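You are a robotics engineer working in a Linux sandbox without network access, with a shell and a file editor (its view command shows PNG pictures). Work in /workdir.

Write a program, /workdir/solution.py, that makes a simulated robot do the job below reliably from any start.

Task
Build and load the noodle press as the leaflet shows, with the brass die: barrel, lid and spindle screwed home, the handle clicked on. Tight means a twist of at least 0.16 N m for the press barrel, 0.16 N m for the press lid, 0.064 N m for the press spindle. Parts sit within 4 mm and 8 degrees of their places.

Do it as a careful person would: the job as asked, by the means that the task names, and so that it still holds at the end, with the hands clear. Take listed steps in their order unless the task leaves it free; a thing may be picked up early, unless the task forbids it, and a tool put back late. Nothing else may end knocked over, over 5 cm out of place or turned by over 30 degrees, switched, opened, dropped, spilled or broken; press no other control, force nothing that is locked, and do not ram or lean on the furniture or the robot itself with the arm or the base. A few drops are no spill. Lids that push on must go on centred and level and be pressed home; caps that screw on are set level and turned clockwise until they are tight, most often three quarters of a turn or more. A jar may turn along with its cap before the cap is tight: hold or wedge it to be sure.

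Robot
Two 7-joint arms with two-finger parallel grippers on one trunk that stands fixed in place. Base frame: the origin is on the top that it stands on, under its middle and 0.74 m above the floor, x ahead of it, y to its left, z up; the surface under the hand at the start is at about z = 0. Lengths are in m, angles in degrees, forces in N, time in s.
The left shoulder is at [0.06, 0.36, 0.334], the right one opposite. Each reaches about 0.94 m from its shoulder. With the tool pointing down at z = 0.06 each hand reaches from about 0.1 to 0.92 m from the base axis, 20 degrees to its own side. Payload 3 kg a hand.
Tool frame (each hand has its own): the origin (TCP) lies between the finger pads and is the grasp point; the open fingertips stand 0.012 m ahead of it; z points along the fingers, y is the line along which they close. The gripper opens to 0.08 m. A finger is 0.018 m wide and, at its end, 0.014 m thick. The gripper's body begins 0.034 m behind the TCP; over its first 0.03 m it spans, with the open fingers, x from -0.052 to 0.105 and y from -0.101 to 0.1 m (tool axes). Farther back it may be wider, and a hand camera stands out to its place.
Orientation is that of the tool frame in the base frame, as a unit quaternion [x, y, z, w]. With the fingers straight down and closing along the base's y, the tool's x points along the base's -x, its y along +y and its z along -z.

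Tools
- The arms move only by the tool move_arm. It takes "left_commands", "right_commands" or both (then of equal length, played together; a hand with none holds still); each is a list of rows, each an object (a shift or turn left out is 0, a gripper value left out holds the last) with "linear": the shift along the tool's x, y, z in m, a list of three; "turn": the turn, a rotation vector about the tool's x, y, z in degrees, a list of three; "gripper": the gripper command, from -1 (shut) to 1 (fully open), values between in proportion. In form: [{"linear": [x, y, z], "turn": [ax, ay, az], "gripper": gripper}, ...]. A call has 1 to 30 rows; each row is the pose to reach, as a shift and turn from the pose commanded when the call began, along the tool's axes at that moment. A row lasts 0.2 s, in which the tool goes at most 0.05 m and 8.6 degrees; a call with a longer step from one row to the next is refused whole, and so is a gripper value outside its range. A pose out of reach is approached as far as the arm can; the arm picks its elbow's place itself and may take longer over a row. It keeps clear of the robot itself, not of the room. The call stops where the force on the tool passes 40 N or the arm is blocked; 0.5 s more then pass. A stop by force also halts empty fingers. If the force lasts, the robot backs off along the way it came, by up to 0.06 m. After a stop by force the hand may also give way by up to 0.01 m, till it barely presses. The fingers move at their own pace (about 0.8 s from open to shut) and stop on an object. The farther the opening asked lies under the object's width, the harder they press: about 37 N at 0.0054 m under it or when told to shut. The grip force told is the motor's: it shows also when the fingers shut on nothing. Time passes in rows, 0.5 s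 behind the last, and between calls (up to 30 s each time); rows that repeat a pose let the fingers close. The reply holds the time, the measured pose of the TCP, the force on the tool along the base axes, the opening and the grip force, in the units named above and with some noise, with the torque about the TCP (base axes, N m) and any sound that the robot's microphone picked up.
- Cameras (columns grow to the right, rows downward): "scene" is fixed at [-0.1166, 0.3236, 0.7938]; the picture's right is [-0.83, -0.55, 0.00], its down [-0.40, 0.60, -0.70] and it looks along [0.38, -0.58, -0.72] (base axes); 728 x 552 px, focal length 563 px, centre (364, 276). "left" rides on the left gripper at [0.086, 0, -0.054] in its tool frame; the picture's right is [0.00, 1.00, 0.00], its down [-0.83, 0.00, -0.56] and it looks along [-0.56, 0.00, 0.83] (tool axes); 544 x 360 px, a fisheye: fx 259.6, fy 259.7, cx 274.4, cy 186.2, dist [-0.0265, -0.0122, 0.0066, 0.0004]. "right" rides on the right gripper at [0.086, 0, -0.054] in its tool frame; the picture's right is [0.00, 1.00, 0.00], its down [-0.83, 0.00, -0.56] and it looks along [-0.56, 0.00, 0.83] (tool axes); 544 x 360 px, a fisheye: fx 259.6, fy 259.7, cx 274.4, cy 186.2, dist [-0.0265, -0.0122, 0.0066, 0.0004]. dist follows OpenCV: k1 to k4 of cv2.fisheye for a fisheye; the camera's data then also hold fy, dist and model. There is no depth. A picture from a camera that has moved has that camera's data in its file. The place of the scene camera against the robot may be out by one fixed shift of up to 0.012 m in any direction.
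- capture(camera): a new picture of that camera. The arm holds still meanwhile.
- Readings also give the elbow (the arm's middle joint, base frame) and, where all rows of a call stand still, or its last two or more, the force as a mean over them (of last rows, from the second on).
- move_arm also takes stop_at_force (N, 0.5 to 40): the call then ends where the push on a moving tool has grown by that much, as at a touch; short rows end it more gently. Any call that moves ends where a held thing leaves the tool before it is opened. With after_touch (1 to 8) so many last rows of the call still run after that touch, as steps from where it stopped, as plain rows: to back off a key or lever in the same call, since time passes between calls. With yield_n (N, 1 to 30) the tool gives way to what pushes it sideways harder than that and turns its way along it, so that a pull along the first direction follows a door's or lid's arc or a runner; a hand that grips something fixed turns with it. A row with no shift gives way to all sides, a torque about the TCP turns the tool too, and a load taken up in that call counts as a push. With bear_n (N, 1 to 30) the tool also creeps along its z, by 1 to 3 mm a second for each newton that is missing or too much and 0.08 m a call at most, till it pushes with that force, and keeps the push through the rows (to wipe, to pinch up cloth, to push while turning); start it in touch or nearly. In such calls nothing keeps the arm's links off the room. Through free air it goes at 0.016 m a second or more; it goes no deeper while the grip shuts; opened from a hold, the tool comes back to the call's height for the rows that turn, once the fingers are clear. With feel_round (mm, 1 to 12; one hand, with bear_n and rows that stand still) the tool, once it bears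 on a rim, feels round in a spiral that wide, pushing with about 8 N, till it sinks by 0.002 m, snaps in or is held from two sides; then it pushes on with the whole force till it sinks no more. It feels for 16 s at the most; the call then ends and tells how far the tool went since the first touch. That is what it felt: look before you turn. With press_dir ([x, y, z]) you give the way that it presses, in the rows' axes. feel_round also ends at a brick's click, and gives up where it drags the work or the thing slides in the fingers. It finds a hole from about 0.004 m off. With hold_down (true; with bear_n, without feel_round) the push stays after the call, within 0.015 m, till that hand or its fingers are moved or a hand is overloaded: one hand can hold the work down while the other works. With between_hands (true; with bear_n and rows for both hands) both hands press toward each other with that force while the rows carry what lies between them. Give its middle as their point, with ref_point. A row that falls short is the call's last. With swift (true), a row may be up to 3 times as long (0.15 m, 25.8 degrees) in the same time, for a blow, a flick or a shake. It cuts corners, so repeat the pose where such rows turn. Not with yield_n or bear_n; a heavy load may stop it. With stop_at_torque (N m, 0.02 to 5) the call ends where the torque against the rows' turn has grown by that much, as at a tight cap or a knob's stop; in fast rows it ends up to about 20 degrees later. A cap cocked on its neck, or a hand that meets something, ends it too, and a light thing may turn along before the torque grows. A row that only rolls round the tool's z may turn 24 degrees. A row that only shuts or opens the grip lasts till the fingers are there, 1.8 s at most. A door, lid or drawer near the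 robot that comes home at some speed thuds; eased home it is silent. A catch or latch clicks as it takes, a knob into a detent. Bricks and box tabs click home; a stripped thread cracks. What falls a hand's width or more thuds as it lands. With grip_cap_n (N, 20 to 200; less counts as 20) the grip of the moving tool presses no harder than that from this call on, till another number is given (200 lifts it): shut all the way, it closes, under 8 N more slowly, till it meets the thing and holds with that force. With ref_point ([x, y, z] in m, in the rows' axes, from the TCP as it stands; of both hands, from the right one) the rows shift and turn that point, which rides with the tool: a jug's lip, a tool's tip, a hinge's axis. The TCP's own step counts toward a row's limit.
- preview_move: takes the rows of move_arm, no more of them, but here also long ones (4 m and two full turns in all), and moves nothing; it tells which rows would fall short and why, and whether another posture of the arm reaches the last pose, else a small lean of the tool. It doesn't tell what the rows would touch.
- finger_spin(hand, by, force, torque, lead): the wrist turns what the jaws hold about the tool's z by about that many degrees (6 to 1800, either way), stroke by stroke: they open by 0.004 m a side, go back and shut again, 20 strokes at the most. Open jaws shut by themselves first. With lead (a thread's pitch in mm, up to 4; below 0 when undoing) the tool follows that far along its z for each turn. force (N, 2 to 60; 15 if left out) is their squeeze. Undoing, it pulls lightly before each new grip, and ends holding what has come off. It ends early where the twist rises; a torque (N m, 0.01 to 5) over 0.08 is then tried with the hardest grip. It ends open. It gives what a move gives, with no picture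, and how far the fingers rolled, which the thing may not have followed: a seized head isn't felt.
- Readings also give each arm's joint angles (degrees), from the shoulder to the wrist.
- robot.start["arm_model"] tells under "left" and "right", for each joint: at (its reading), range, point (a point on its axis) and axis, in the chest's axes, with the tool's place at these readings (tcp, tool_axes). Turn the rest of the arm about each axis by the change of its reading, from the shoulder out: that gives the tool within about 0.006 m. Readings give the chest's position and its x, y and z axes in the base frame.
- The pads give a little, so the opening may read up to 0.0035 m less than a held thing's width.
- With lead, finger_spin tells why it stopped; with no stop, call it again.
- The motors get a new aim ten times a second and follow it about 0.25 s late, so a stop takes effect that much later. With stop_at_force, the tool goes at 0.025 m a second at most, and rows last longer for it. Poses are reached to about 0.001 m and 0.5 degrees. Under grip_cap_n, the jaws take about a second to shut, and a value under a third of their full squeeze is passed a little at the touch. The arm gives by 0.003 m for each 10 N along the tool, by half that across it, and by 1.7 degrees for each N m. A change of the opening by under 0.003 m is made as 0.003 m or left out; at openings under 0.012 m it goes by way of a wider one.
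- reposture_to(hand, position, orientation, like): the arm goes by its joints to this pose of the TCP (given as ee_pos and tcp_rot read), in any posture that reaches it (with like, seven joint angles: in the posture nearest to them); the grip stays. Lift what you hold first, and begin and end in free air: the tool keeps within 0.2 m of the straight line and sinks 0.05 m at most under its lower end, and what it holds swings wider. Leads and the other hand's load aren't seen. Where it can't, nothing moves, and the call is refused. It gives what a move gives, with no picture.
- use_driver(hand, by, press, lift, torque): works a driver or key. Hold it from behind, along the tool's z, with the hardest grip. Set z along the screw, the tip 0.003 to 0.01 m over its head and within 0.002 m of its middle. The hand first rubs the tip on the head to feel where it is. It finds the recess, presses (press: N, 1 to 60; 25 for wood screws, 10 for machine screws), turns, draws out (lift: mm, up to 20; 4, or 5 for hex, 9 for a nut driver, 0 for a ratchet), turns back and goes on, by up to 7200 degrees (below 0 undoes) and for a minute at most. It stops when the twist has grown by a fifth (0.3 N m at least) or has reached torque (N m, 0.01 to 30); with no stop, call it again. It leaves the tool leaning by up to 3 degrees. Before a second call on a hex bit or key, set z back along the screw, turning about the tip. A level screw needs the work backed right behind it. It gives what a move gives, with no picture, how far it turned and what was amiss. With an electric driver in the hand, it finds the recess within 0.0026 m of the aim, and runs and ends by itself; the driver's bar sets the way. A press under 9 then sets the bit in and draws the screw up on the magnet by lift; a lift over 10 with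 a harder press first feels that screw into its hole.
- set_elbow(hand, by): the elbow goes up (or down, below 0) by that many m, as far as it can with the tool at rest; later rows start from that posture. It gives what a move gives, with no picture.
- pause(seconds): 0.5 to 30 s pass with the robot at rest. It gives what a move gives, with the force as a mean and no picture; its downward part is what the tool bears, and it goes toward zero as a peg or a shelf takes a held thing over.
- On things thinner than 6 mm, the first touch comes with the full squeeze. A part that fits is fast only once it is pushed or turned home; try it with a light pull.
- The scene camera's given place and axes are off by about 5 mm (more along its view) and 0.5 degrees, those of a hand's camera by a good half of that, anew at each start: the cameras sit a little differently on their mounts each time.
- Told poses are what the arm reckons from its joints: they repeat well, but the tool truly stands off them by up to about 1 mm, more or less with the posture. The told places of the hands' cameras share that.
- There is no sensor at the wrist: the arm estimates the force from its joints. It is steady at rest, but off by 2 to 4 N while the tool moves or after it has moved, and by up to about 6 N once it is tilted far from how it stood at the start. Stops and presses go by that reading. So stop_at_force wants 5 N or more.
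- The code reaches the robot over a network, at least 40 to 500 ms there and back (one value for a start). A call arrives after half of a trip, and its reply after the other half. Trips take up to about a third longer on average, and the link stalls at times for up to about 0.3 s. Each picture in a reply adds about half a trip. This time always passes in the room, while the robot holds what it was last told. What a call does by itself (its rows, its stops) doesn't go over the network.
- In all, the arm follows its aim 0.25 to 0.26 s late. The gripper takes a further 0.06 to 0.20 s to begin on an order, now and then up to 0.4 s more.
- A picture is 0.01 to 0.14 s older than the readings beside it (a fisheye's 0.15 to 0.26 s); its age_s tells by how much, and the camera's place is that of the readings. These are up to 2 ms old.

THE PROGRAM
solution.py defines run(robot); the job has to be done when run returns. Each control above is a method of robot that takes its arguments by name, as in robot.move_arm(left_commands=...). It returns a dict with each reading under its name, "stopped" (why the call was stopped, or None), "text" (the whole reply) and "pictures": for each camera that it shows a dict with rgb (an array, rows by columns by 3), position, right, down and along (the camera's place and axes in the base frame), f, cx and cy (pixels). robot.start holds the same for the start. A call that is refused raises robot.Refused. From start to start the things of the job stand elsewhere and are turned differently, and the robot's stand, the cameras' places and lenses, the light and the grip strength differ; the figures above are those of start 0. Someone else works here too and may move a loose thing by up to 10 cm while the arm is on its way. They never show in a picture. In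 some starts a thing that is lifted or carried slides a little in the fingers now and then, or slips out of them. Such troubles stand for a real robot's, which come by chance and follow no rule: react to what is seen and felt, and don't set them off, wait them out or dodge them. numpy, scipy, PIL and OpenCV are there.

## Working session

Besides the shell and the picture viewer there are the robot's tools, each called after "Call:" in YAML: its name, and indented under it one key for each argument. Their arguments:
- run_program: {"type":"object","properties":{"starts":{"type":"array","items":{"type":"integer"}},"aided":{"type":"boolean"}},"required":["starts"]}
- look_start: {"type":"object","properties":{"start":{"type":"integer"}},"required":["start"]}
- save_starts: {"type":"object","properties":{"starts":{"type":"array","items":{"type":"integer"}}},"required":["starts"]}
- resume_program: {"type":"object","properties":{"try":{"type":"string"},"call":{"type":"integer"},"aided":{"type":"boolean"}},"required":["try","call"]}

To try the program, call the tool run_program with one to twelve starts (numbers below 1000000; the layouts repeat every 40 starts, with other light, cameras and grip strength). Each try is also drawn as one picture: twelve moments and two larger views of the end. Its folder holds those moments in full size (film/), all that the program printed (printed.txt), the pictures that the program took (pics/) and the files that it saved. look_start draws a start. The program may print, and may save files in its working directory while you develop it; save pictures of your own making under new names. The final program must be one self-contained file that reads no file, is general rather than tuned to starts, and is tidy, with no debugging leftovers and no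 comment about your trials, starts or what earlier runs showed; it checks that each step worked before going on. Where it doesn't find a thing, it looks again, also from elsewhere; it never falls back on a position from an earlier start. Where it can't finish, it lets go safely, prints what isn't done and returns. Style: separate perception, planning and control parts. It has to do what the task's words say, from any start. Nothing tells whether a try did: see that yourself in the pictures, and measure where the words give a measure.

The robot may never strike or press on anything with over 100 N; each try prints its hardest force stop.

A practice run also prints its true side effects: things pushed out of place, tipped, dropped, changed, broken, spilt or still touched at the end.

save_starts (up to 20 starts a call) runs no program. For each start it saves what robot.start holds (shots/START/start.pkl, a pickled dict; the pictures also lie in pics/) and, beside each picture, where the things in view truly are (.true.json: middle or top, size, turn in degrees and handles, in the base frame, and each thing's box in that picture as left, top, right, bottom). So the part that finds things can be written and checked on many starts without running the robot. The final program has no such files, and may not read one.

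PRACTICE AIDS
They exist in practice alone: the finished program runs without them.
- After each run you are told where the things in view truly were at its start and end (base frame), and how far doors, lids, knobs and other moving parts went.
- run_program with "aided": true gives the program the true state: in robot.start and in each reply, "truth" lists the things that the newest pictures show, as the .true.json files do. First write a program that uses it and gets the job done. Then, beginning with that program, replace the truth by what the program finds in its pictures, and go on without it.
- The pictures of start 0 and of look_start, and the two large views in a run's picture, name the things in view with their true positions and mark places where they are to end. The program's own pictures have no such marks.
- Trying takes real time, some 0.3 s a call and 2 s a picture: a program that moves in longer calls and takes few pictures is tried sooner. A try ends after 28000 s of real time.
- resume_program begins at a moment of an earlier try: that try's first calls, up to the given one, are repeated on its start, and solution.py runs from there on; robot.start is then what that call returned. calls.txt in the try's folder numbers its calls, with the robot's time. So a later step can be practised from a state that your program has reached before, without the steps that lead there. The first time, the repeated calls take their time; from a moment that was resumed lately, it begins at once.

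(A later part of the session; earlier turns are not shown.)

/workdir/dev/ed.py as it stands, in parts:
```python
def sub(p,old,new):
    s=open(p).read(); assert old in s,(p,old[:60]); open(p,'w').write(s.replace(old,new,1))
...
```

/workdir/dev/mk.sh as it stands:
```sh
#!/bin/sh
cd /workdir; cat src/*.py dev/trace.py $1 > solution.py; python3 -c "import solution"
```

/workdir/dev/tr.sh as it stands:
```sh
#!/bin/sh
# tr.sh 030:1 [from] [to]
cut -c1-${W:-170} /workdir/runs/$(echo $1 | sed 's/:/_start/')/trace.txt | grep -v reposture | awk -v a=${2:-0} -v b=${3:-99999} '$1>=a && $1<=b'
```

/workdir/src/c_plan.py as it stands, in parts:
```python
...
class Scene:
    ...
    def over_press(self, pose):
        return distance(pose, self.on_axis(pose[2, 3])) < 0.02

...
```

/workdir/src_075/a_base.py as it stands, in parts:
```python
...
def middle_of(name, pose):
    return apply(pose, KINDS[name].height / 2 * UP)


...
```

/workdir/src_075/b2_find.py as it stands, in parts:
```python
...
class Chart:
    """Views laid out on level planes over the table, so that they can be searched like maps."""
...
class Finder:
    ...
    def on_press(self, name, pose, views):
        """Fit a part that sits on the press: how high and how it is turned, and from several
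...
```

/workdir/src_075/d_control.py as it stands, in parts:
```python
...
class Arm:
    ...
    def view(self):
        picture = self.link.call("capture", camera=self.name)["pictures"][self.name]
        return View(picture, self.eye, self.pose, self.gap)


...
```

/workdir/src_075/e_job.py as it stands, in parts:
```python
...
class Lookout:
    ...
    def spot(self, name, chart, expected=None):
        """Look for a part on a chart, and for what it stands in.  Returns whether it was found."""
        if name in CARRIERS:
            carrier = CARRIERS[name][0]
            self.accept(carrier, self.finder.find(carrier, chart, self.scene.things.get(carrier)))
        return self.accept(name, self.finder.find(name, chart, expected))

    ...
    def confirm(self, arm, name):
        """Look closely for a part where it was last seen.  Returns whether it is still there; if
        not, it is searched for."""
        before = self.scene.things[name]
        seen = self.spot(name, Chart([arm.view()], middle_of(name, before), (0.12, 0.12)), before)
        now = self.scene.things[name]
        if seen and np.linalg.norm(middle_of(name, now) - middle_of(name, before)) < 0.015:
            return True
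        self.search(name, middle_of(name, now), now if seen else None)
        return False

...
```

Call:
run_program:
  starts: [141,142,143,144,145,146,147,148,149,150,151,109]
  aided: true

```text
start 141: the program ran to its end; ended at 979 s after 342 calls; force stops 1, the hardest at 40 N; side effects: none; picture: runs/076_start141/film.png
truly, at the start (base frame, m): brass vermicelli die middle [0.367, 0.255, 0.007], turned 23.0 degrees; rice dough roll middle [0.4, 0.456, 0.034], turned 58.0 degrees; press piston middle [0.43, -0.163, 0.012], turned -149.0 degrees; press barrel middle [0.438, 0.141, 0.027], turned -128.0 degrees; press lid middle [0.304, -0.157, 0.019], turned -96.0 degrees; press spindle middle [0.464, 0.0, 0.056], turned -78.0 degrees; press handle middle [0.447, -0.284, 0.012], turned -8.0 degrees; leaflet middle [0.659, 0.044, 0.133], turned -95.0 degrees; spindle block middle [0.464, 0.0, 0.015], turned 102.0 degrees
truly, at the end (base frame, m): press piston middle [0.31, 0.14, 0.153], turned -103.0 degrees; press barrel middle [0.31, 0.14, 0.108], turned -60.0 degrees; press lid middle [0.31, 0.14, 0.162], turned -81.0 degrees; press spindle middle [0.31, 0.14, 0.217], turned -31.0 degrees; press handle middle [0.31, 0.14, 0.264], turned 90.0 degrees
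Trying again, as the barrel does not get tight.
The press is built and loaded.

start 142: the program ran to its end; ended at 872 s after 353 calls; force stops 0; side effects: none; picture: runs/076_start142/film.png
truly, at the start (base frame, m): brass vermicelli die middle [0.221, 0.065, 0.007], turned -22.0 degrees; rice dough roll middle [0.377, 0.484, 0.034], turned 115.0 degrees; press piston middle [0.179, 0.152, 0.012], turned -140.0 degrees; press barrel middle [0.407, 0.285, 0.027], turned -112.0 degrees; press lid middle [0.225, -0.118, 0.019], turned 71.0 degrees; press spindle middle [0.337, 0.064, 0.056], turned -110.0 degrees; press handle middle [0.393, -0.125, 0.012], turned -50.0 degrees; leaflet middle [0.608, 0.146, 0.133], turned -91.0 degrees; dough saucer middle [0.377, 0.484, 0.007], turned 115.0 degrees; steel ribbon die middle [0.26, 0.38, 0.007], turned -90.0 degrees; spindle block middle [0.337, 0.064, 0.015], turned 70.0 degrees
truly, at the end (base frame, m): press piston middle [0.31, 0.14, 0.153], turned 130.0 degrees; press barrel middle [0.31, 0.14, 0.108], turned 46.0 degrees; press lid middle [0.31, 0.14, 0.162], turned 99.0 degrees; press spindle middle [0.31, 0.14, 0.217], turned -15.0 degrees; press handle middle [0.31, 0.14, 0.264], turned -90.0 degrees
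The press is built and loaded.

start 143: the program ran to its end; ended at 993 s after 387 calls; force stops 0; side effects: none; picture: runs/076_start143/film.png
truly, at the start (base frame, m): rice dough roll middle [0.384, 0.359, 0.034], turned 87.0 degrees; press piston middle [0.259, -0.161, 0.012], turned -87.0 degrees; press barrel middle [0.395, 0.157, 0.027], turned -50.0 degrees; press lid middle [0.235, 0.144, 0.019], turned -67.0 degrees; press spindle middle [0.316, -0.066, 0.056], turned -70.0 degrees; press handle middle [0.399, -0.135, 0.012], turned 88.0 degrees; leaflet middle [0.654, 0.113, 0.133], turned -88.0 degrees; dough saucer middle [0.384, 0.359, 0.007], turned 87.0 degrees; spindle block middle [0.316, -0.066, 0.015], turned 110.0 degrees; gas knob middle [0.475, 0.53, 0.014], turned -135.0 degrees
truly, at the end (base frame, m): press barrel middle [0.31, 0.04, 0.108], turned 30.0 degrees; press lid middle [0.31, 0.04, 0.162], turned -52.0 degrees; press spindle middle [0.31, 0.04, 0.217], turned 30.0 degrees; press handle middle [0.31, 0.04, 0.264], turned 90.0 degrees
Trying again, as the barrel does not sit between the fingers as it should.
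The press is built and loaded.

start 144: the program ran to its end; ended at 918 s after 355 calls; force stops 0; side effects: none; picture: runs/076_start144/film.png
truly, at the start (base frame, m): rice dough roll middle [0.354, 0.389, 0.034], turned 95.0 degrees; press piston middle [0.491, -0.253, 0.012], turned 8.0 degrees; press barrel middle [0.36, 0.143, 0.027], turned -25.0 degrees; press lid middle [0.192, 0.012, 0.019], turned -82.0 degrees; press spindle middle [0.418, -0.142, 0.056], turned -107.0 degrees; press handle middle [0.251, -0.204, 0.012], turned -17.0 degrees; leaflet middle [0.571, 0.164, 0.133], turned -101.0 degrees; spindle block middle [0.418, -0.142, 0.015], turned 73.0 degrees
truly, at the end (base frame, m): press barrel middle [0.31, 0.04, 0.108], turned 45.0 degrees; press lid middle [0.31, 0.04, 0.162], turned -112.0 degrees; press spindle middle [0.31, 0.04, 0.217], turned -18.0 degrees; press handle middle [0.31, 0.04, 0.264], turned 89.0 degrees
The press is built and loaded.

start 145: the program ran to its end; ended at 906 s after 356 calls; force stops 0; side effects: none; picture: runs/076_start145/film.png
truly, at the start (base frame, m): brass vermicelli die middle [0.42, 0.333, 0.007], turned 105.0 degrees; rice dough roll middle [0.321, 0.476, 0.034], turned 92.0 degrees; press piston middle [0.324, 0.263, 0.012], turned 176.0 degrees; press barrel middle [0.509, 0.444, 0.027], turned 72.0 degrees; press lid middle [0.182, -0.234, 0.019], turned 66.0 degrees; press spindle middle [0.455, 0.047, 0.056], turned -119.0 degrees; press handle middle [0.171, 0.145, 0.012], turned 172.0 degrees; spindle block middle [0.455, 0.047, 0.015], turned 61.0 degrees; leaflet middle [0.672, 0.161, 0.133], turned -91.0 degrees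; steel ribbon die middle [0.26, 0.38, 0.007], turned -90.0 degrees; dough saucer middle [0.321, 0.476, 0.007], turned 92.0 degrees
truly, at the end (base frame, m): press piston middle [0.31, 0.14, 0.153], turned -108.0 degrees; press barrel middle [0.31, 0.14, 0.108], turned 15.0 degrees; press lid middle [0.31, 0.14, 0.162], turned 6.0 degrees; press spindle middle [0.31, 0.14, 0.217], turned -35.0 degrees; press handle middle [0.31, 0.14, 0.264], turned -91.0 degrees
The press is built and loaded.

start 146: the program ran to its end; ended at 920 s after 365 calls; force stops 0; side effects: none; picture: runs/076_start146/film.png
truly, at the start (base frame, m): brass vermicelli die middle [0.155, 0.202, 0.007], turned 110.0 degrees; rice dough roll middle [0.379, 0.34, 0.034], turned 83.0 degrees; press piston middle [0.312, -0.193, 0.012], turned -43.0 degrees; press barrel middle [0.435, 0.137, 0.027], turned 48.0 degrees; press lid middle [0.118, -0.003, 0.019], turned -56.0 degrees; press spindle middle [0.461, -0.019, 0.056], turned -128.0 degrees; press handle middle [0.248, -0.115, 0.012], turned 170.0 degrees; leaflet middle [0.637, 0.174, 0.133], turned -92.0 degrees; spindle block middle [0.461, -0.019, 0.015], turned 52.0 degrees; dough saucer middle [0.379, 0.34, 0.007], turned 83.0 degrees
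truly, at the end (base frame, m): press barrel middle [0.31, 0.14, 0.108], turned -30.0 degrees; press lid middle [0.31, 0.14, 0.162], turned -159.0 degrees; press spindle middle [0.31, 0.14, 0.217], turned -14.0 degrees; press handle middle [0.31, 0.14, 0.264], turned -90.0 degrees
Trying again, as the piston slipped out of the fingers.
The press is built and loaded.

start 147: the program ran to its end; ended at 1115 s after 509 calls; force stops 0; side effects: none; picture: runs/076_start147/film.png
truly, at the start (base frame, m): brass vermicelli die middle [0.371, -0.069, 0.007], turned 167.0 degrees; rice dough roll middle [0.373, 0.189, 0.034], turned 114.0 degrees; press piston middle [0.149, -0.096, 0.012], turned 149.0 degrees; press barrel middle [0.283, -0.041, 0.027], turned -68.0 degrees; press lid middle [0.218, -0.48, 0.019], turned 58.0 degrees; press spindle middle [0.42, -0.292, 0.056], turned -84.0 degrees; press handle middle [0.488, -0.498, 0.012], turned -11.0 degrees; leaflet middle [0.666, -0.101, 0.133], turned -92.0 degrees; spindle block middle [0.42, -0.292, 0.015], turned 96.0 degrees; steel ribbon die middle [0.26, 0.08, 0.007], turned -90.0 degrees; dough saucer middle [0.373, 0.189, 0.007], turned 114.0 degrees
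truly, at the end (base frame, m): press barrel middle [0.31, -0.16, 0.108], turned -59.0 degrees; press lid middle [0.31, -0.16, 0.162], turned 162.0 degrees; press spindle middle [0.31, -0.16, 0.217], turned -1.0 degrees; press handle middle [0.31, -0.16, 0.264], turned -90.0 degrees
Trying again, as the barrel stands askew on the stand.
Trying again, as the barrel keeps turning up elsewhere.
Trying again, as the handle slipped out of the fingers.
The press is built and loaded.

start 148: the program ran to its end; ended at 866 s after 355 calls; force stops 0; side effects: none; picture: runs/076_start148/film.png
truly, at the start (base frame, m): brass vermicelli die middle [0.339, 0.092, 0.007], turned 83.0 degrees; rice dough roll middle [0.306, 0.285, 0.034], turned 88.0 degrees; press piston middle [0.195, -0.273, 0.012], turned -54.0 degrees; press barrel middle [0.37, 0.011, 0.027], turned 2.0 degrees; press lid middle [0.082, -0.175, 0.019], turned 87.0 degrees; press spindle middle [0.31, -0.188, 0.056], turned -115.0 degrees; press handle middle [0.287, -0.417, 0.012], turned -81.0 degrees; leaflet middle [0.563, -0.049, 0.133], turned -92.0 degrees; spindle block middle [0.31, -0.188, 0.015], turned 65.0 degrees
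truly, at the end (base frame, m): press barrel middle [0.26, -0.06, 0.108], turned 30.0 degrees; press lid middle [0.26, -0.06, 0.162], turned 25.0 degrees; press spindle middle [0.26, -0.06, 0.217], turned -120.0 degrees; press handle middle [0.26, -0.06, 0.264], turned 90.0 degrees
The press is built and loaded.

start 149: the program ran to its end; ended at 890 s after 367 calls; force stops 0; side effects: none; picture: runs/076_start149/film.png
truly, at the start (base frame, m): brass vermicelli die middle [0.375, -0.12, 0.007], turned 83.0 degrees; rice dough roll middle [0.249, 0.185, 0.034], turned 109.0 degrees; press piston middle [0.461, -0.307, 0.012], turned -24.0 degrees; press barrel middle [0.311, 0.008, 0.027], turned 108.0 degrees; press lid middle [0.222, -0.281, 0.019], turned 164.0 degrees; press spindle middle [0.246, -0.37, 0.056], turned -95.0 degrees; press handle middle [0.192, -0.549, 0.012], turned -15.0 degrees; leaflet middle [0.603, -0.033, 0.133], turned -83.0 degrees; spindle block middle [0.246, -0.37, 0.015], turned 85.0 degrees
truly, at the end (base frame, m): press lid middle [0.26, -0.16, 0.162], turned 163.0 degrees; press spindle middle [0.26, -0.16, 0.217], turned 61.0 degrees; press handle middle [0.26, -0.16, 0.264], turned 90.0 degrees
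The press is built and loaded.

start 150: the program ran to its end; ended at 822 s after 334 calls; force stops 0; side effects: none; picture: runs/076_start150/film.png
truly, at the start (base frame, m): brass vermicelli die middle [0.184, 0.049, 0.007], turned -13.0 degrees; rice dough roll middle [0.42, 0.23, 0.034], turned 108.0 degrees; press piston middle [0.329, -0.467, 0.012], turned 54.0 degrees; press barrel middle [0.423, -0.001, 0.027], turned -2.0 degrees; press lid middle [0.22, -0.053, 0.019], turned -104.0 degrees; press spindle middle [0.45, -0.206, 0.056], turned -126.0 degrees; press handle middle [0.535, -0.453, 0.012], turned 126.0 degrees; leaflet middle [0.655, 0.038, 0.133], turned -89.0 degrees; spindle block middle [0.45, -0.206, 0.015], turned 54.0 degrees; dough saucer middle [0.42, 0.23, 0.007], turned 108.0 degrees
truly, at the end (base frame, m): press barrel middle [0.31, -0.06, 0.108], turned 30.0 degrees; press lid middle [0.31, -0.06, 0.162], turned -91.0 degrees; press spindle middle [0.31, -0.06, 0.217], turned -46.0 degrees; press handle middle [0.31, -0.06, 0.264], turned -90.0 degrees
The press is built and loaded.

start 151: the program ran to its end; ended at 874 s after 330 calls; force stops 0; side effects: none; picture: runs/076_start151/film.png
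truly, at the start (base frame, m): brass vermicelli die middle [0.374, -0.075, 0.007], turned -125.0 degrees; rice dough roll middle [0.408, 0.319, 0.034], turned 63.0 degrees; press barrel middle [0.292, 0.118, 0.027], turned -139.0 degrees; press lid middle [0.438, -0.165, 0.019], turned 95.0 degrees; press spindle middle [0.243, -0.179, 0.056], turned -76.0 degrees; press handle middle [0.426, -0.28, 0.012], turned 146.0 degrees; leaflet middle [0.654, 0.004, 0.133], turned -93.0 degrees; dough saucer middle [0.408, 0.319, 0.007], turned 63.0 degrees; spindle block middle [0.243, -0.179, 0.015], turned 104.0 degrees
truly, at the end (base frame, m): press barrel middle [0.31, -0.01, 0.108], turned 105.0 degrees; press lid middle [0.31, -0.01, 0.162], turned 124.0 degrees; press spindle middle [0.31, -0.01, 0.217], turned 14.0 degrees; press handle middle [0.31, -0.01, 0.264], turned 90.0 degrees
The press is built and loaded.

start 109: the program ran to its end; ended at 864 s after 359 calls; force stops 0; side effects: none; picture: runs/076_start109/film.png
truly, at the start (base frame, m): brass vermicelli die middle [0.375, -0.12, 0.007], turned 83.0 degrees; rice dough roll middle [0.249, 0.185, 0.034], turned 109.0 degrees; press piston middle [0.461, -0.307, 0.012], turned -24.0 degrees; press barrel middle [0.311, 0.008, 0.027], turned 108.0 degrees; press lid middle [0.222, -0.281, 0.019], turned 164.0 degrees; press spindle middle [0.246, -0.37, 0.056], turned -95.0 degrees; press handle middle [0.192, -0.549, 0.012], turned -15.0 degrees; leaflet middle [0.603, -0.033, 0.133], turned -83.0 degrees
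truly, at the end (base frame, m): press barrel middle [0.26, -0.16, 0.108], turned 0.0 degrees; press lid middle [0.26, -0.16, 0.162], turned 163.0 degrees; press spindle middle [0.26, -0.16, 0.217], turned 61.0 degrees; press handle middle [0.26, -0.16, 0.264], turned 90.0 degrees
The press is built and loaded.
```

```bash
cd /workdir && W=190 dev/tr.sh 076:147 150 720; echo; grep -n -B9 -A9 TROUBLE runs/076_start141/trace.txt | grep -v reposture | cut -c1-220
```

```text
 180.7  press [310.6, -161.6, 0.0] [1.4, 2.7, 2.0] [0.9, -0.0, 0.8]
 180.7 FIT die
 180.7  plan die left press lean 0->0 open 0.062 cost 2.0 cpu 0.4
 203.1  see 26 die 0.77 True err [0.7, -2.3, 0.0] tilt 0/0
 213.2  gripped 27 0.42/1.00 moved [-0.6, 0.0, 0.0] 0.0 deg err [-0.8, -0.7, 0.0] tilt 0/0 gap 0.0430 
 219.0  slide 28 0.45 [-1.3, 0.0, 0.9] 0.7 deg err [-0.1, -1.9, -1.1] tilt 1/0 (before err [0.3, -0.8, -0.2] tilt 0/0)
 224.4   feel True to 0.0799 at [310.5, -161.5, 84.8] part z 0.0668 [-1.4, -2.8, -0.5]
 240.3   feel False to 0.0900 at [310.9, -162.1, 93.2]  [-2.8, 0.1, 8.9]
 243.0  on_press 29 0.66/0.97 moved [-0.0, 0.0, -1.3] 0.0 deg err [0.6, -1.6, 1.3] tilt 0/0 gap 0.0560 
 243.0 FIT barrel
 243.0  plan barrel left press lean 0->93 open 0.069 cost 2.2 cpu 0.6
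 247.6  see 30 barrel 0.31 True err [0.5, -3.3, 0.7] tilt 93/93
 260.2  gripped 31 0.18/1.00 moved [-0.4, 0.0, -0.0] 0.0 deg err [1.6, -2.7, 0.7] tilt 93/93 gap 0.0498 
 270.9  slide 32 0.45 [-0.1, 0.0, 0.0] 0.1 deg err [-0.4, 0.6, 1.8] tilt 0/0 (before err [-0.3, 0.6, 1.7] tilt 0/0)
 278.6   feel True to 0.1197 at [311.7, -161.3, 131.4] part z 0.0737 [0.8, -2.3, 2.1]
 289.1  leaning 33 0.46 7.1 deg err [0.3, -1.7, -0.8] tilt 7/5
 289.1 TROUBLE the barrel stands askew on the stand
 289.1 RECOVER barrel [0.311, -0.161, 0.192]
 300.0  on_press 35 0.49/1.00 moved [0.1, 2.7, -5.8] 6.4 deg err [1.4, -2.5, -2.5] tilt 6/5 gap 0.0788 
 300.0  on_press 35 0.49/1.00 moved [-0.1, 2.9, 13.2] 6.2 deg err [1.4, -2.7, -2.5] tilt 6/5 gap 0.0788 
 300.0  plan barrel left press lean 0->6 open 0.069 cost 1.5 cpu 1.4
 306.8  see 36 barrel 0.08 False err [1.5, -2.4, -2.5] tilt 6/5
 317.9  see 38 block 0.78 True err [2.2, -3.1, 0.0] tilt 0/0
 317.9  see 38 spindle 0.37 True err [1.3, -2.5, 0.0] tilt 0/0 yaw 1/-84.0
 317.9  see 38 barrel 0.06 False err [-55.2, 199.2, -70.0] tilt 180/5
 332.2  on_press 40 0.49/1.00 moved [-0.1, 2.8, -5.4] 6.5 deg err [1.4, -2.8, -2.9] tilt 6/5 gap 0.0788 
 332.2  on_press 40 0.50/1.00 moved [-0.4, 2.9, 13.7] 6.4 deg err [1.4, -2.9, -3.0] tilt 6/5 gap 0.0788 
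 332.2  plan barrel left press lean 0->6 open 0.069 cost 1.5 cpu 1.4
 339.8  see 41 barrel 0.08 False err [0.7, -1.7, -3.0] tilt 6/5
 351.1  see 43 spindle 0.39 True err [1.3, -2.5, 0.0] tilt 0/0 yaw 9/-84.0
 351.1  see 43 barrel 0.06 False err [-52.5, 198.0, -70.0] tilt 180/5
 365.5  on_press 45 0.49/1.00 moved [-0.2, 2.7, -5.5] 6.4 deg err [1.4, -2.7, -2.8] tilt 6/5 gap 0.0788 
 365.5  on_press 45 0.50/1.00 moved [-0.3, 3.0, 13.5] 6.2 deg err [1.5, -2.8, -2.8] tilt 6/5 gap 0.0788 
 365.5  plan barrel left press lean 0->6 open 0.069 cost 1.5 cpu 1.6
 371.9  see 46 barrel 0.09 False err [-117.5, 79.7, -70.0] tilt 180/5
 383.4  see 48 spindle 0.35 True err [1.1, -2.4, 0.0] tilt 0/0 yaw 9/-84.0
 383.4  see 48 barrel 0.06 False err [-52.6, 197.9, -70.0] tilt 180/5
 397.6  on_press 50 0.49/1.00 moved [-0.2, 2.9, -5.4] 6.5 deg err [1.5, -2.9, -2.8] tilt 6/5 gap 0.0788 
 397.6  on_press 50 0.50/1.00 moved [-0.3, 2.8, 13.5] 6.4 deg err [1.5, -2.9, -2.8] tilt 6/5 gap 0.0788 
 397.6  plan barrel left press lean 0->6 open 0.069 cost 1.6 cpu 1.5
 406.2  see 51 barrel 0.07 False err [0.1, -1.0, -2.8] tilt 6/5
 417.3  see 53 spindle 0.36 True err [1.2, -2.3, 0.0] tilt 0/0 yaw 5/-84.0
 417.3  see 53 barrel 0.06 False err [-55.2, 199.1, -70.0] tilt 180/5
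 431.6  on_press 55 0.49/1.00 moved [-0.5, 3.0, -5.6] 6.3 deg err [1.4, -3.0, -2.7] tilt 6/5 gap 0.0788 
 431.6  on_press 55 0.49/1.00 moved [-0.7, 3.0, 13.4] 6.1 deg err [1.4, -3.1, -2.7] tilt 6/5 gap 0.0788 
 431.6  plan barrel left press lean 0->6 open 0.069 cost 1.6 cpu 1.5
 436.9  see 56 barrel 0.10 False err [62.6, -46.0, -70.0] tilt 180/5
 449.4  see 58 spindle 0.35 True err [1.2, -2.4, 0.0] tilt 0/0 yaw 7/-84.0
 449.4  see 58 barrel 0.06 False err [-52.7, 197.8, -70.0] tilt 180/5
 463.6  on_press 60 0.49/1.00 moved [-0.2, 2.7, -5.9] 6.2 deg err [1.2, -2.6, -2.4] tilt 6/5 gap 0.0788 
 463.6  on_press 60 0.49/1.00 moved [-0.6, 2.9, 13.2] 6.0 deg err [1.3, -2.8, -2.4] tilt 6/5 gap 0.0788 
 463.6  plan barrel left press lean 0->6 open 0.069 cost 1.6 cpu 1.4
 473.4  see 61 barrel 0.07 False err [0.5, -0.4, -2.4] tilt 6/5
 485.4  see 63 spindle 0.34 True err [1.3, -2.3, 0.0] tilt 0/0 yaw 9/-84.0
 485.4  see 63 barrel 0.06 False err [-52.6, 198.2, -70.0] tilt 180/5
 499.4  on_press 65 0.50/1.00 moved [-0.2, 3.1, -5.3] 6.4 deg err [1.5, -2.9, -3.0] tilt 6/5 gap 0.0788 
 499.4  on_press 65 0.49/1.00 moved [-0.4, 3.2, 13.7] 6.3 deg err [1.5, -3.0, -3.0] tilt 6/5 gap 0.0788 
 499.4 TROUBLE the barrel keeps turning up elsewhere
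 499.4 RECOVER barrel [0.285, -0.157, 0.239]
 513.0  on_press 67 0.49/1.00 moved [0.1, 2.9, -5.5] 6.4 deg err [1.5, -2.5, -2.7] tilt 6/5 gap 0.0788 
 513.0  on_press 67 0.50/1.00 moved [-0.2, 2.9, 13.5] 6.2 deg err [1.5, -2.7, -2.7] tilt 6/5 gap 0.0788 
 513.0  plan barrel left press lean 0->6 open 0.069 cost 1.7 cpu 1.2
 517.4  see 68 barrel 0.08 True err [4.3, -1.3, -2.7] tilt 6/5
 529.7  gripped 69 0.31/1.00 moved [2.0, 0.0, -0.0] 0.0 deg err [2.0, -2.2, -2.9] tilt 3/4 gap 0.0505 
 536.7  slide 70 0.28 [1.1, 0.0, 0.7] 0.8 deg err [-0.4, -3.7, -2.8] tilt 1/1 (before err [-0.5, -4.1, -2.0] tilt 0/1)
 542.7   feel True to 0.1385 at [311.3, -161.3, 145.8] part z 0.0701 [-0.4, -3.0, -2.7]
 547.0  leaning 71 0.55 0.9 deg err [0.7, -2.3, -0.4] tilt 1/0
 575.9    finger_spin   310.0
 577.3    elbow [15.0, 33.0, 51.0, 119.0, -37.0, 45.0, -147.0] -> [42.0, 22.0, 22.0, 121.0, -14.0, 39.0, -162.0]
 577.3   spin left False [310.2, -160.3, 140.2]
 604.8    finger_spin   310.0
 605.9    elbow [35.0, 24.0, 30.0, 120.0, -19.0, 40.0, -108.0] -> [50.0, 22.0, 14.0, 121.0, -9.0, 39.0, -115.0]
 605.9   spin left False [310.7, -160.4, 137.3]
 620.6    finger_spin the twist at the wrist rose to the torque asked for  63.0
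 621.4    elbow [31.0, 25.0, 33.0, 121.0, -22.0, 40.0, -206.0] -> [31.0, 25.0, 33.0, 121.0, -22.0, 40.0, -206.0]
 621.4   spin left True [310.7, -159.8, 136.7]
 624.4  on_press 72 0.44/0.99 moved [0.0, 0.0, 0.0] 0.0 deg err [0.6, -1.6, -0.0] tilt 0/0 gap 0.0673 
 624.4 FIT dough
 624.4  plan dough left press lean 0->0 open 0.058 cost 1.8 cpu 0.8
 634.8  see 73 saucer 0.13 True err [0.0, -1.9, -0.5] tilt 0/0
 634.8  see 73 dough 0.54 True err [0.1, -2.2, 0.0] tilt 0/0
 649.1   soft 0.0374 1.5 True 0.0026
 656.0  slide 75 0.45 [-0.5, -0.0, 0.3] 1.0 deg err [0.5, -1.3, 0.0] tilt 1/1 (before err [0.5, -1.4, 0.3] tilt 0/1)
 671.4   feel False to 0.1678 at [310.2, -161.3, 167.2] part z 0.1094 [-1.1, -3.7, 0.6]
 674.3  loaded True
 674.3 FIT piston
 674.3  plan piston left press lean 0->0 open 0.062 cost 1.8 cpu 0.8
 680.0  see 77 piston 0.71 True err [0.6, -2.8, 0.0] tilt 0/0
 689.8  gripped 78 0.36/1.00 moved [-0.3, 0.0, 0.0] 0.0 deg err [-0.6, -0.3, 0.0] tilt 0/0 gap 0.0426 
 697.7  slide 79 0.59 [0.6, 0.0, 2.7] 1.0 deg err [1.0, -0.2, -0.2] tilt 1/1 (before err [0.9, -0.7, 2.5] tilt 0/1)
 701.8   feel True to 0.1701 at [311.0, -162.3, 179.1] part z 0.1557 [-2.8, -4.1, 2.3]
 704.7    move_arm stopped in row 1 (left hand): it sank and bears again, or is held from two sides; the commanded pose is now the measured one  
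 704.7   round [-0.1, 1.3, -12.4] [310.9, -161.0, 166.7] part z 0.1433 [-2.0, -0.4, 1.4]
 707.4  on_press 80 0.59/0.89 moved [0.0, -0.0, 0.0] 0.0 deg err [-0.4, -1.6, -0.0] tilt 0/0 gap 0.0556 
 707.4 FIT lid
 707.4  plan lid right press lean 45->45 open 0.076 cost 3.2 cpu 0.5

19- 330.6    finger_spin   310.0
20- 331.8    elbow [50.0, 19.0, 14.0, 125.0, -8.0, 36.0, 94.0] -> [50.0, 19.0, 14.0, 125.0, -8.0, 36.0, 94.0]
21- 331.8   spin right False [310.3, 139.9, 139.9]
22- 359.5    finger_spin   310.0
23- 360.7    elbow [43.0, 20.0, 20.0, 125.0, -12.0, 37.0, 47.0] -> [43.0, 20.0, 20.0, 125.0, -12.0, 37.0, 47.0]
24- 360.7   spin right False [310.3, 140.2, 137.4]
25- 390.8    finger_spin the force on the tool passed its limit at 40 N (the readings are from after  89.0
26- 392.1    elbow [24.0, 24.0, 40.0, 124.0, -25.0, 39.0, -62.0] -> [32.0, 22.0, 32.0, 125.0, -19.0, 38.0, -66.0]
27- 392.1   spin right False [309.7, 140.5, 137.5]
28: 395.8 TROUBLE the barrel does not get tight
29- 395.8 RECOVER barrel [0.31, 0.14, 0.187]
30- 412.6  on_press 27 0.60/0.99 moved [1.3, -1.1, 0.2] 1.2 deg err [0.9, -0.1, -0.2] tilt 1/0 gap 0.0800 
31- 412.6  on_press 27 0.42/0.96 moved [-1.6, -2.0, 15.0] 2.0 deg err [2.3, -2.1, 4.0] tilt 2/0 gap 0.0800 
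32- 417.0  leaning 28 0.56 0.8 deg err [1.3, 0.9, -0.9] tilt 1/0
33- 438.6    finger_spin the twist at the wrist rose to the torque asked for  1.0
34- 439.8    elbow [36.0, 21.0, 27.0, 125.0, -16.0, 37.0, -22.0] -> [36.0, 21.0, 27.0, 125.0, -16.0, 37.0, -22.0]
35- 439.8   spin right True [309.9, 140.5, 136.4]
36- 443.1  on_press 29 0.46/0.99 moved [0.0, 0.0, -1.0] 0.0 deg err [1.6, 0.4, 1.0] tilt 0/0 gap 0.0653 
37- 443.1 FIT dough
```

```bash
cd /workdir && python3 - <<'EOF'
exec(open('/workdir/dev/ed.py').read())
sub(E,'''        before = self.scene.things[name]
        seen = self.spot(name, Chart([arm.view()], middle_of(name, before), (0.12, 0.12)), before)
''','''        before, views = self.scene.things[name], [arm.view()]
        if self.scene.over_press(before) and self.finder.on_press(name, before, views).support > 0.25:
            return True
        seen = self.spot(name, Chart(views, middle_of(name, before), (0.12, 0.12)), before)
''')
sub(E,'''        if self.scene.over_press(before) and self.finder.on_press(name, before, views).support > 0.25:
            return True
''','''        if self.scene.over_press(before):
            if self.finder.on_press(name, before, views).support > 0.25:
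                return True
''')
EOF
cat dev/x_resume.py; cat dev/resume.json; grep -n "^2[89][0-9]\.\| 28[0-9]\.\| 29[0-9]\." runs/076_start147/calls.txt | head; head -5 runs/076_start147/calls.txt; cat src/d_control.py
```

```text
# dev only: go on from a logged state (dev/resume.json: run, index, name)
def _restore(robot):
    import json,sys,os
    cfg=json.load(open('/workdir/dev/resume.json')); r='/workdir/runs/'+cfg['run'].replace(':','_start'); k=int(r.split('start')[1])
    st=pickle.load(open('/workdir/shots/%d/start.pkl'%(k%20),'rb')) if 'arm_model' not in robot.start else robot.start
    robot.start.setdefault('arm_model',st['arm_model']); robot.start.setdefault('chest position',st['chest position'])
    J=_J['job']=Job(robot); L=pickle.load(open(r+'/log.pkl','rb')); e=L[cfg['index']]
    def view(x):
        a=next(a for a in J.arms if a.name==x['arm']); p=dict(x['pic'],rgb=cv2.imdecode(x['png'],1)); return View(p,a.eye,x['tool'],x['gap'])
    for a in J.arms:
        x=[x for x in L[:cfg['index']+1] if x['arm']==a.name][-1]; a.eye.wood=x['wood']
        a.parked=bool(np.abs(a.joints-a.PARKED).max()<12)
    n=next(j for j,x in enumerate(L) if not x['tag'].startswith('sweep'))
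    J.scene.things=dict(L[n]['things']); J.scene.clutter=Clutter(Chart([view(x) for x in L[:n]]),J.scene.fixed+J.scene.guards+J.scene.cones(KINDS))
    for a in J.arms: a.eye.mount=[x for x in L if x['arm']==a.name and not x['tag'].startswith(('sweep','calib'))or x is L[-1]][0]['mount']
    J.scene.things={k:v.copy() for k,v in e['things'].items()}; J.scene.press=list(e['mounted'])
    if 'at' in cfg: J.scene.things[cfg['name']][:2,3]=cfg['at']
    return J,cfg
def _body(J,cfg):
    names=list(PARTS)
    try: J.recover(cfg['name'])
    except Trouble: pass
    for n in names[names.index(cfg['name']):]: J.fit(n)
def run(robot):
    J,cfg=_restore(robot); _J['name']=cfg['name']
    try:
        try: _body(J,cfg); print('done')
        except Trouble as t: print('Stopped',t)
        J.withdraw()
    finally:
        _t('END'); pickle.dump(_LOG,open('log.pkl','wb'))
{"run":"070:95","index":34,"name":"barrel"}
152:152 281.4 s move_arm
153:153 281.6 s preview_move
154:154 288.2 s move_arm
155:155 289.1 s move_arm
156:156 289.2 s capture
157:157 290.3 s move_arm
158:158 291.8 s move_arm
159:159 292.1 s preview_move
160:160 294.6 s move_arm
161:161 294.7 s capture
1 0.8 s move_arm
2 2.1 s move_arm
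3 2.9 s move_arm
4 4.2 s move_arm
5 4.4 s preview_move


# =============================================================================================
# Control
# =============================================================================================

class Link:
    """The robot, with its latest readings."""

    def __init__(self, robot):
        self.robot = robot
        self.readings = dict(robot.start)

    def call(self, tool, **arguments):
        try:
            reply = getattr(self.robot, tool)(**arguments)
        except self.robot.Refused as refusal:
            raise Trouble(f"{tool} was refused: {refusal}") from None
        if "left_ee_pos" in reply:
            self.readings = reply
        return reply


def eased(steps):
    """Fractions of a way that takes `steps` full steps, with shorter ones at both ends."""
    count = int(np.ceil(steps)) + 2
    speeds = np.minimum(1.0, (np.minimum(np.arange(count), np.arange(count)[::-1]) + 1) / 3)
    return np.cumsum(speeds) / speeds.sum()


def straight_path(start, goal, step=0.04, turn_step=7.5):
    swing = Rotation.from_matrix(start[:3, :3].T @ goal[:3, :3]).as_rotvec(degrees=True)
    steps = max(distance(start, goal) / step, np.linalg.norm(swing) / turn_step)
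    return [frame((1 - t) * start[:3, 3] + t * goal[:3, 3], start[:3, :3] @ turn(swing, t))
            for t in eased(steps)]


class Arm:
    """One arm with its hand and camera.  Keeps track of the pose that it was last told to hold."""

    ROWS_PER_CALL = 30
    PARKED = np.array([0.0, -30.0, -90.0, 110.0, -30.0, 70.0, -45.0])

    def __init__(self, link, name):
        self.link, self.name = link, name
        self.kinematics = Kinematics(link.robot.start, name)
        self.side = self.kinematics.side
        self.eye = Eye()
        self.grasp = None
        self.aim = self.pose
        self.parked = False

    def reading(self, key):
        return self.link.readings[f"{self.name}_{key}"]

    @property
    def pose(self):
        axes = Rotation.from_quat(self.reading("tcp_rot")).as_matrix()
        return frame(self.reading("ee_pos"), axes)

    @property
    def joints(self):
        return np.array(self.reading("joint angles"))

    @property
    def gap(self):
        return self.reading("finger_gap")

    def holds(self):
        """Whether the fingers press on something; a light squeeze may not show in every reading."""
        for _ in range(3):
            if self.gap > 0.008 and self.reading("finger_force") > 0.5:
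                return True
            self.link.call("pause", seconds=0.5)
        return False

    def check_hold(self):
        grasp = self.grasp
        if grasp and not self.holds():
            raise Trouble(f"the {grasp.name} slipped out of the fingers")
        if grasp and grasp.name == "spindle" and self.gap < 0.015 and not grasp.dangles:
            grasp.dangles, grasp.in_hand = True, grasp.in_hand @ frame(-STUB_SLIDE * UP)
            raise Trouble("the spindle has slid down between the fingers")

    def rows(self, poses):
        steps = np.linalg.inv(self.aim) @ np.asarray(poses)
        turns = Rotation.from_matrix(steps[:, :3, :3]).as_rotvec(degrees=True)
        for before, rotation in zip(turns, turns[1:]):
            if np.linalg.norm(rotation - before) > 180:   # carry on past half a turn
                rotation -= 360 * unit(rotation)
        return [{"linear": step[:3, 3].tolist(), "turn": rotation.tolist()}
                for step, rotation in zip(steps, turns)]

    def send(self, rows, **options):
        return self.link.call("move_arm", **{f"{self.name}_commands": rows}, **options)

    def reaches(self, poses):
        """Whether the robot itself expects to get along these poses."""
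        picks = np.unique(np.linspace(0, len(poses) - 1, self.ROWS_PER_CALL).round().astype(int))
        rows = self.rows(np.asarray(poses)[picks])
        return "fall short" not in self.link.call(
            "preview_move", **{f"{self.name}_commands": rows})["text"]

    def follow(self, poses, **options):
        """Go along the poses, one a row.  Returns why the arm stopped early, or None."""
        while len(poses):
            batch, poses = poses[:self.ROWS_PER_CALL], poses[self.ROWS_PER_CALL:]
            reply = self.send(self.rows(batch), **options)
            stopped, self.aim = reply["stopped"], np.array(batch[-1])
            if "out of reach" in reply["text"] and not alike(self.aim, self.pose, 0.003, 2):
                stopped = stopped or "the arm fell short"
            if stopped:
                self.aim = self.pose
            self.check_hold()
            if stopped and "left the tool" in stopped:
                nearest = np.argmin([distance(pose, self.aim) + angle_between(pose, self.aim) / 200
                                     for pose in batch])
                poses = [*batch[nearest:], *poses]
            elif stopped:
                return stopped
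        return None

    def glide(self, poses):
        """Go along the poses through free air, and come to rest."""
        stopped = self.follow([*poses, *poses[-1:]])
        if stopped:
            raise Trouble(f"the {self.name} arm did not get through: {stopped}")

    def move(self, goal, step=0.04):
        self.glide(straight_path(self.aim, goal, step))

    def move_exactly(self, goal):
        for _ in range(3):
            self.move(goal, 0.02)
            if alike(goal, self.pose, 0.0007, 0.7):
                return
            self.aim = self.pose

    def rise(self, height):
        self.move(shifted(self.aim, height * UP), 0.02)

    def back_off(self, height):
        """Rise by up to this height.  Returns whether the arm got there."""
        return not self.follow(straight_path(self.aim, shifted(self.aim, height * UP), 0.02))

    def feel(self, height, force, step=0.001):
        """Go up or down to this height, unless the force grows first.  Returns whether it did."""
        start, way = self.aim, height - self.aim[2, 3]
        shares = np.linspace(0, 1, int(abs(way) / step) + 2)[1:]
        stopped = self.follow([shifted(start, share * way * UP) for share in (*shares, 1)],
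                              stop_at_force=force)
        if stopped and "row's line" in stopped:
            self.aim = shifted(start, (self.pose[2, 3] - start[2, 3]) * UP)
        return bool(stopped)

    def tug(self):
        """Whether what the fingers hold stays where it is under a light pull."""
        start, height = self.aim, self.pose[2, 3]
        fast = self.feel(start[2, 3] + 0.006, 7) or self.pose[2, 3] < height + 0.002
        self.move(start)
        return fast

    def ease(self, goal):
        """Go slowly to a pose, unless something firm stops it.  Returns whether it got there."""
        return not self.follow(straight_path(self.aim, goal, 0.005), stop_at_force=12)

    def descend(self, goal):
        """Come straight down to a pose from just above, with the fingers open."""
        self.move_exactly(shifted(goal, 0.045 * UP))
        if self.feel(goal[2, 3], 12, step=0.005):
            raise Trouble(f"the {self.name} hand met something on its way down")
        self.move_exactly(goal)

    def reposture(self, joints):
        goal = self.kinematics.tools([joints])[0]
        self.link.call("reposture_to", hand=self.name, position=goal[:3, 3].tolist(),
                       orientation=Rotation.from_matrix(goal[:3, :3]).as_quat().tolist(),
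                       like=joints.tolist())
        self.aim = self.pose
        self.check_hold()

    def raise_elbow(self):
        self.link.call("set_elbow", hand=self.name, by=0.2)
        self.aim = self.pose

    def swing(self, first, last):
        """The tool's poses as the arm swings from one posture to another, gently at both ends."""
        tools = self.kinematics.tools(np.linspace(first, last, 12))
        steps = 11 * max(max(distance(a, b) / 0.045, angle_between(a, b) / 7.5)
                         for a, b in zip(tools, tools[1:]))
        return self.kinematics.tools(first + np.append(0, eased(steps))[:, None] * (last - first))

    def open_to(self, opening):
        self.grasp = None
        self.send([{"gripper": float(np.clip(opening / 0.04 - 1, -1, 1))}])

    def release(self, opening, height):
        """Open and rise; if one finger is under the part, draw back from it first."""
        self.open_to(opening)
        if abs(self.aim[2, 1]) > 0.1:
            self.move(self.aim @ frame(-0.03 * UP), 0.01)
        self.rise(height)

    def grip(self, width):
        self.open_to(0.0)
        return self.holds() and abs(self.gap - width) < 0.0045

    def grip_softly(self, width, squeeze):
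        """Take hold of something that dents, asking for no more than this squeeze.

        Jaws that touch a thing close a little farther than asked, which is hold enough.  So they
        are asked for ever so slightly less each time, until that happens.
        """
        for opening in np.arange(width - 0.001, width - squeeze, -0.00025):
            self.open_to(width + 0.006)
            self.open_to(opening)
            if 0.0007 < opening - self.gap < 0.0028 and self.gap < width - 0.002:
                self.open_to(self.gap)
                if self.holds():
                    return True
        self.open_to(width + 0.006)
        return False

    def orbit(self, point, degrees, force):
        """Turn clockwise about the vertical through a point, pushing down all the while."""
        down = -self.aim[2, :3]
        rows = [{"turn": (angle * down).tolist()} for angle in np.linspace(0, degrees, 30)[1:]]
        self.send(rows, ref_point=apply(np.linalg.inv(self.aim), point).tolist(),
                  bear_n=force, press_dir=down.tolist())
        self.aim = self.pose
        self.check_hold()

    def feel_round(self, force):
        """Push down, and feel round in a spiral for the place where the tool sinks."""
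        self.send([{}], bear_n=force, feel_round=4, press_dir=(-self.aim[2, :3]).tolist())
        self.aim = self.pose
        self.check_hold()

    def wipe(self, shift, force):
        """Shift the tool sideways, pushing down all the while."""
        rows = self.rows([shifted(self.aim, share * shift) for share in eased(20)])
        self.send(rows, bear_n=force, press_dir=(-self.aim[2, :3]).tolist())
        self.aim = self.pose

    def spin(self, degrees, pitch, torque):
        """Screw what is between the fingers, and raise the elbow, which sags with every stroke.
        Returns whether it went tight."""
        self.grasp = None
        reply = self.link.call("finger_spin", hand=self.name, by=round(degrees), force=20,
                               lead=pitch, torque=torque)
        self.raise_elbow()
        return "torque asked for" in (reply["stopped"] or "")

    def view(self):
        picture = self.link.call("capture", camera=self.name)["pictures"][self.name]
        return View(picture, self.eye, self.pose, self.gap)


class Mover:
    """Takes one hand at a time along planned routes, with the other arm folded out of the way."""

    SAFE_HEIGHT = 0.34
    SLANTS = (0.0, 0.6, 1.5)

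    def __init__(self, planner, arms):
        self.planner, self.arms = planner, arms

    @property
    def ready_first(self):
        """The arms, the one that is already out first."""
        return sorted(self.arms, key=lambda arm: arm.parked)

    @staticmethod
    def home(arm):
        return frame((0.42, 0.44 * arm.side, 0.36), hand_axes(0))

    def travel(self, arm, goal):
        for other in self.arms:
            if other is not arm:
                self.park(other)
        if arm.parked:
            arm.reposture(arm.kinematics.posture(self.home(arm)))
            arm.parked = False
        self.drive(arm, goal)

    def drive(self, arm, goal):
        """Go to a pose; where there is no direct way, by a change of posture high in the open."""
        if self.cross(arm, goal):
            return
        if not self.cross(arm, self.planner.staging(arm, arm.aim)):
            self.climb(arm)
        arm.reposture(arm.kinematics.posture(self.planner.staging(arm, goal)))
        if not self.cross(arm, goal):
            self.planner.barred[arm].append(goal)
            raise Trouble(f"there is no free way for the {arm.name} arm")

    def ways(self, arm, goal):
        """Yields free ways to a pose, the most direct first, each in two legs: across, and down."""
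        if alike(arm.aim, goal, 0.015, 10):
            yield [], straight_path(arm.aim, goal)
        for first in range(len(self.SLANTS)):
            postures = self.planner.route(arm, goal, self.SLANTS[first:])
            if postures is not None:
                swing = arm.swing(*postures)
                across = [*straight_path(arm.aim, swing[0]), *swing[1:]]
                yield across, straight_path(swing[-1], goal)

    def cross(self, arm, goal):
        """Go to a pose by a free way that the arm can follow.  Returns whether there is one."""
        for across, down in self.ways(arm, goal):
            if arm.reaches(across + down):
                if self.planner.elbow_room(arm, arm.kinematics.posture(goal)[None]) < 0.04:
                    arm.glide(across)
                    arm.raise_elbow()
                    arm.glide(down)
                else:
                    arm.glide(across + down)
                return True
        return False

    def climb(self, arm):
        """Feel a way up from a tight spot: straight, along the fingers, or slanting toward home."""
        for way in [UP, UP, -arm.aim[:3, 2], unit((self.home(arm) - arm.aim)[:3, 3])] * 2:
            if arm.aim[2, 3] < self.SAFE_HEIGHT:
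                arm.follow(straight_path(arm.aim, shifted(arm.aim, 0.1 * way), 0.02),
                           stop_at_force=15)
        if arm.aim[2, 3] < self.SAFE_HEIGHT - 0.1:
            raise Trouble(f"the {arm.name} arm does not get clear")

    def park(self, arm):
        if not arm.parked:
            self.drive(arm, self.home(arm))
            arm.reposture(arm.PARKED)
            arm.parked = True
```

```bash
cd /workdir && echo '{"run":"076:147","index":33,"name":"barrel"}' > dev/resume.json && dev/mk.sh dev/x_resume.py && ls runs | tail -2
```

```text
076_start150
076_start151
```

Call:
resume_program:
  try: "076_start147"
  call: 156
  aided: true

```text
start 147: the program ran to its end; ended at 2382 s after 1145 calls; force stops 0; side effects: none; picture: runs/077_start147/film.png
truly, at the start (base frame, m): brass vermicelli die middle [0.371, -0.069, 0.007], turned 167.0 degrees; rice dough roll middle [0.373, 0.189, 0.034], turned 114.0 degrees; press piston middle [0.149, -0.096, 0.012], turned 149.0 degrees; press barrel middle [0.283, -0.041, 0.027], turned -68.0 degrees; press lid middle [0.218, -0.48, 0.019], turned 58.0 degrees; press spindle middle [0.42, -0.292, 0.056], turned -84.0 degrees; press handle middle [0.488, -0.498, 0.012], turned -11.0 degrees; leaflet middle [0.666, -0.101, 0.133], turned -92.0 degrees; spindle block middle [0.42, -0.292, 0.015], turned 96.0 degrees; steel ribbon die middle [0.26, 0.08, 0.007], turned -90.0 degrees; dough saucer middle [0.373, 0.189, 0.007], turned 114.0 degrees
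truly, at the end (base frame, m): press barrel middle [0.31, -0.16, 0.108], turned 84.0 degrees; press lid middle [0.31, -0.16, 0.162], turned 162.0 degrees; press spindle middle [0.31, -0.16, 0.217], turned -61.0 degrees; press handle middle [0.437, -0.797, 0.013], turned -6.0 degrees
Trying again, as the barrel does not sit between the fingers as it should.
Trying again, as the barrel does not sit between the fingers as it should.
Trying again, as the barrel does not sit between the fingers as it should.
Trying again, as the barrel does not sit between the fingers as it should.
Trying again, as the barrel does not sit between the fingers as it should.
Trying again, as the barrel stands askew on the stand.
Trying again, as the barrel does not sit between the fingers as it should.
Trying again, as the spindle slipped out of the fingers.
Trying again, as the handle slipped out of the fingers.
Trying again, as the handle is not to be seen.
Trying again, as the handle is not to be seen.
Trying again, as the handle is not to be seen.
Trying again, as the handle is not to be seen.
Trying again, as the handle is not to be seen.
Trying again, as the handle is not to be seen.
Trying again, as the handle is not to be seen.
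Trying again, as the handle is not to be seen.
Stopped the handle could not be fitted
```

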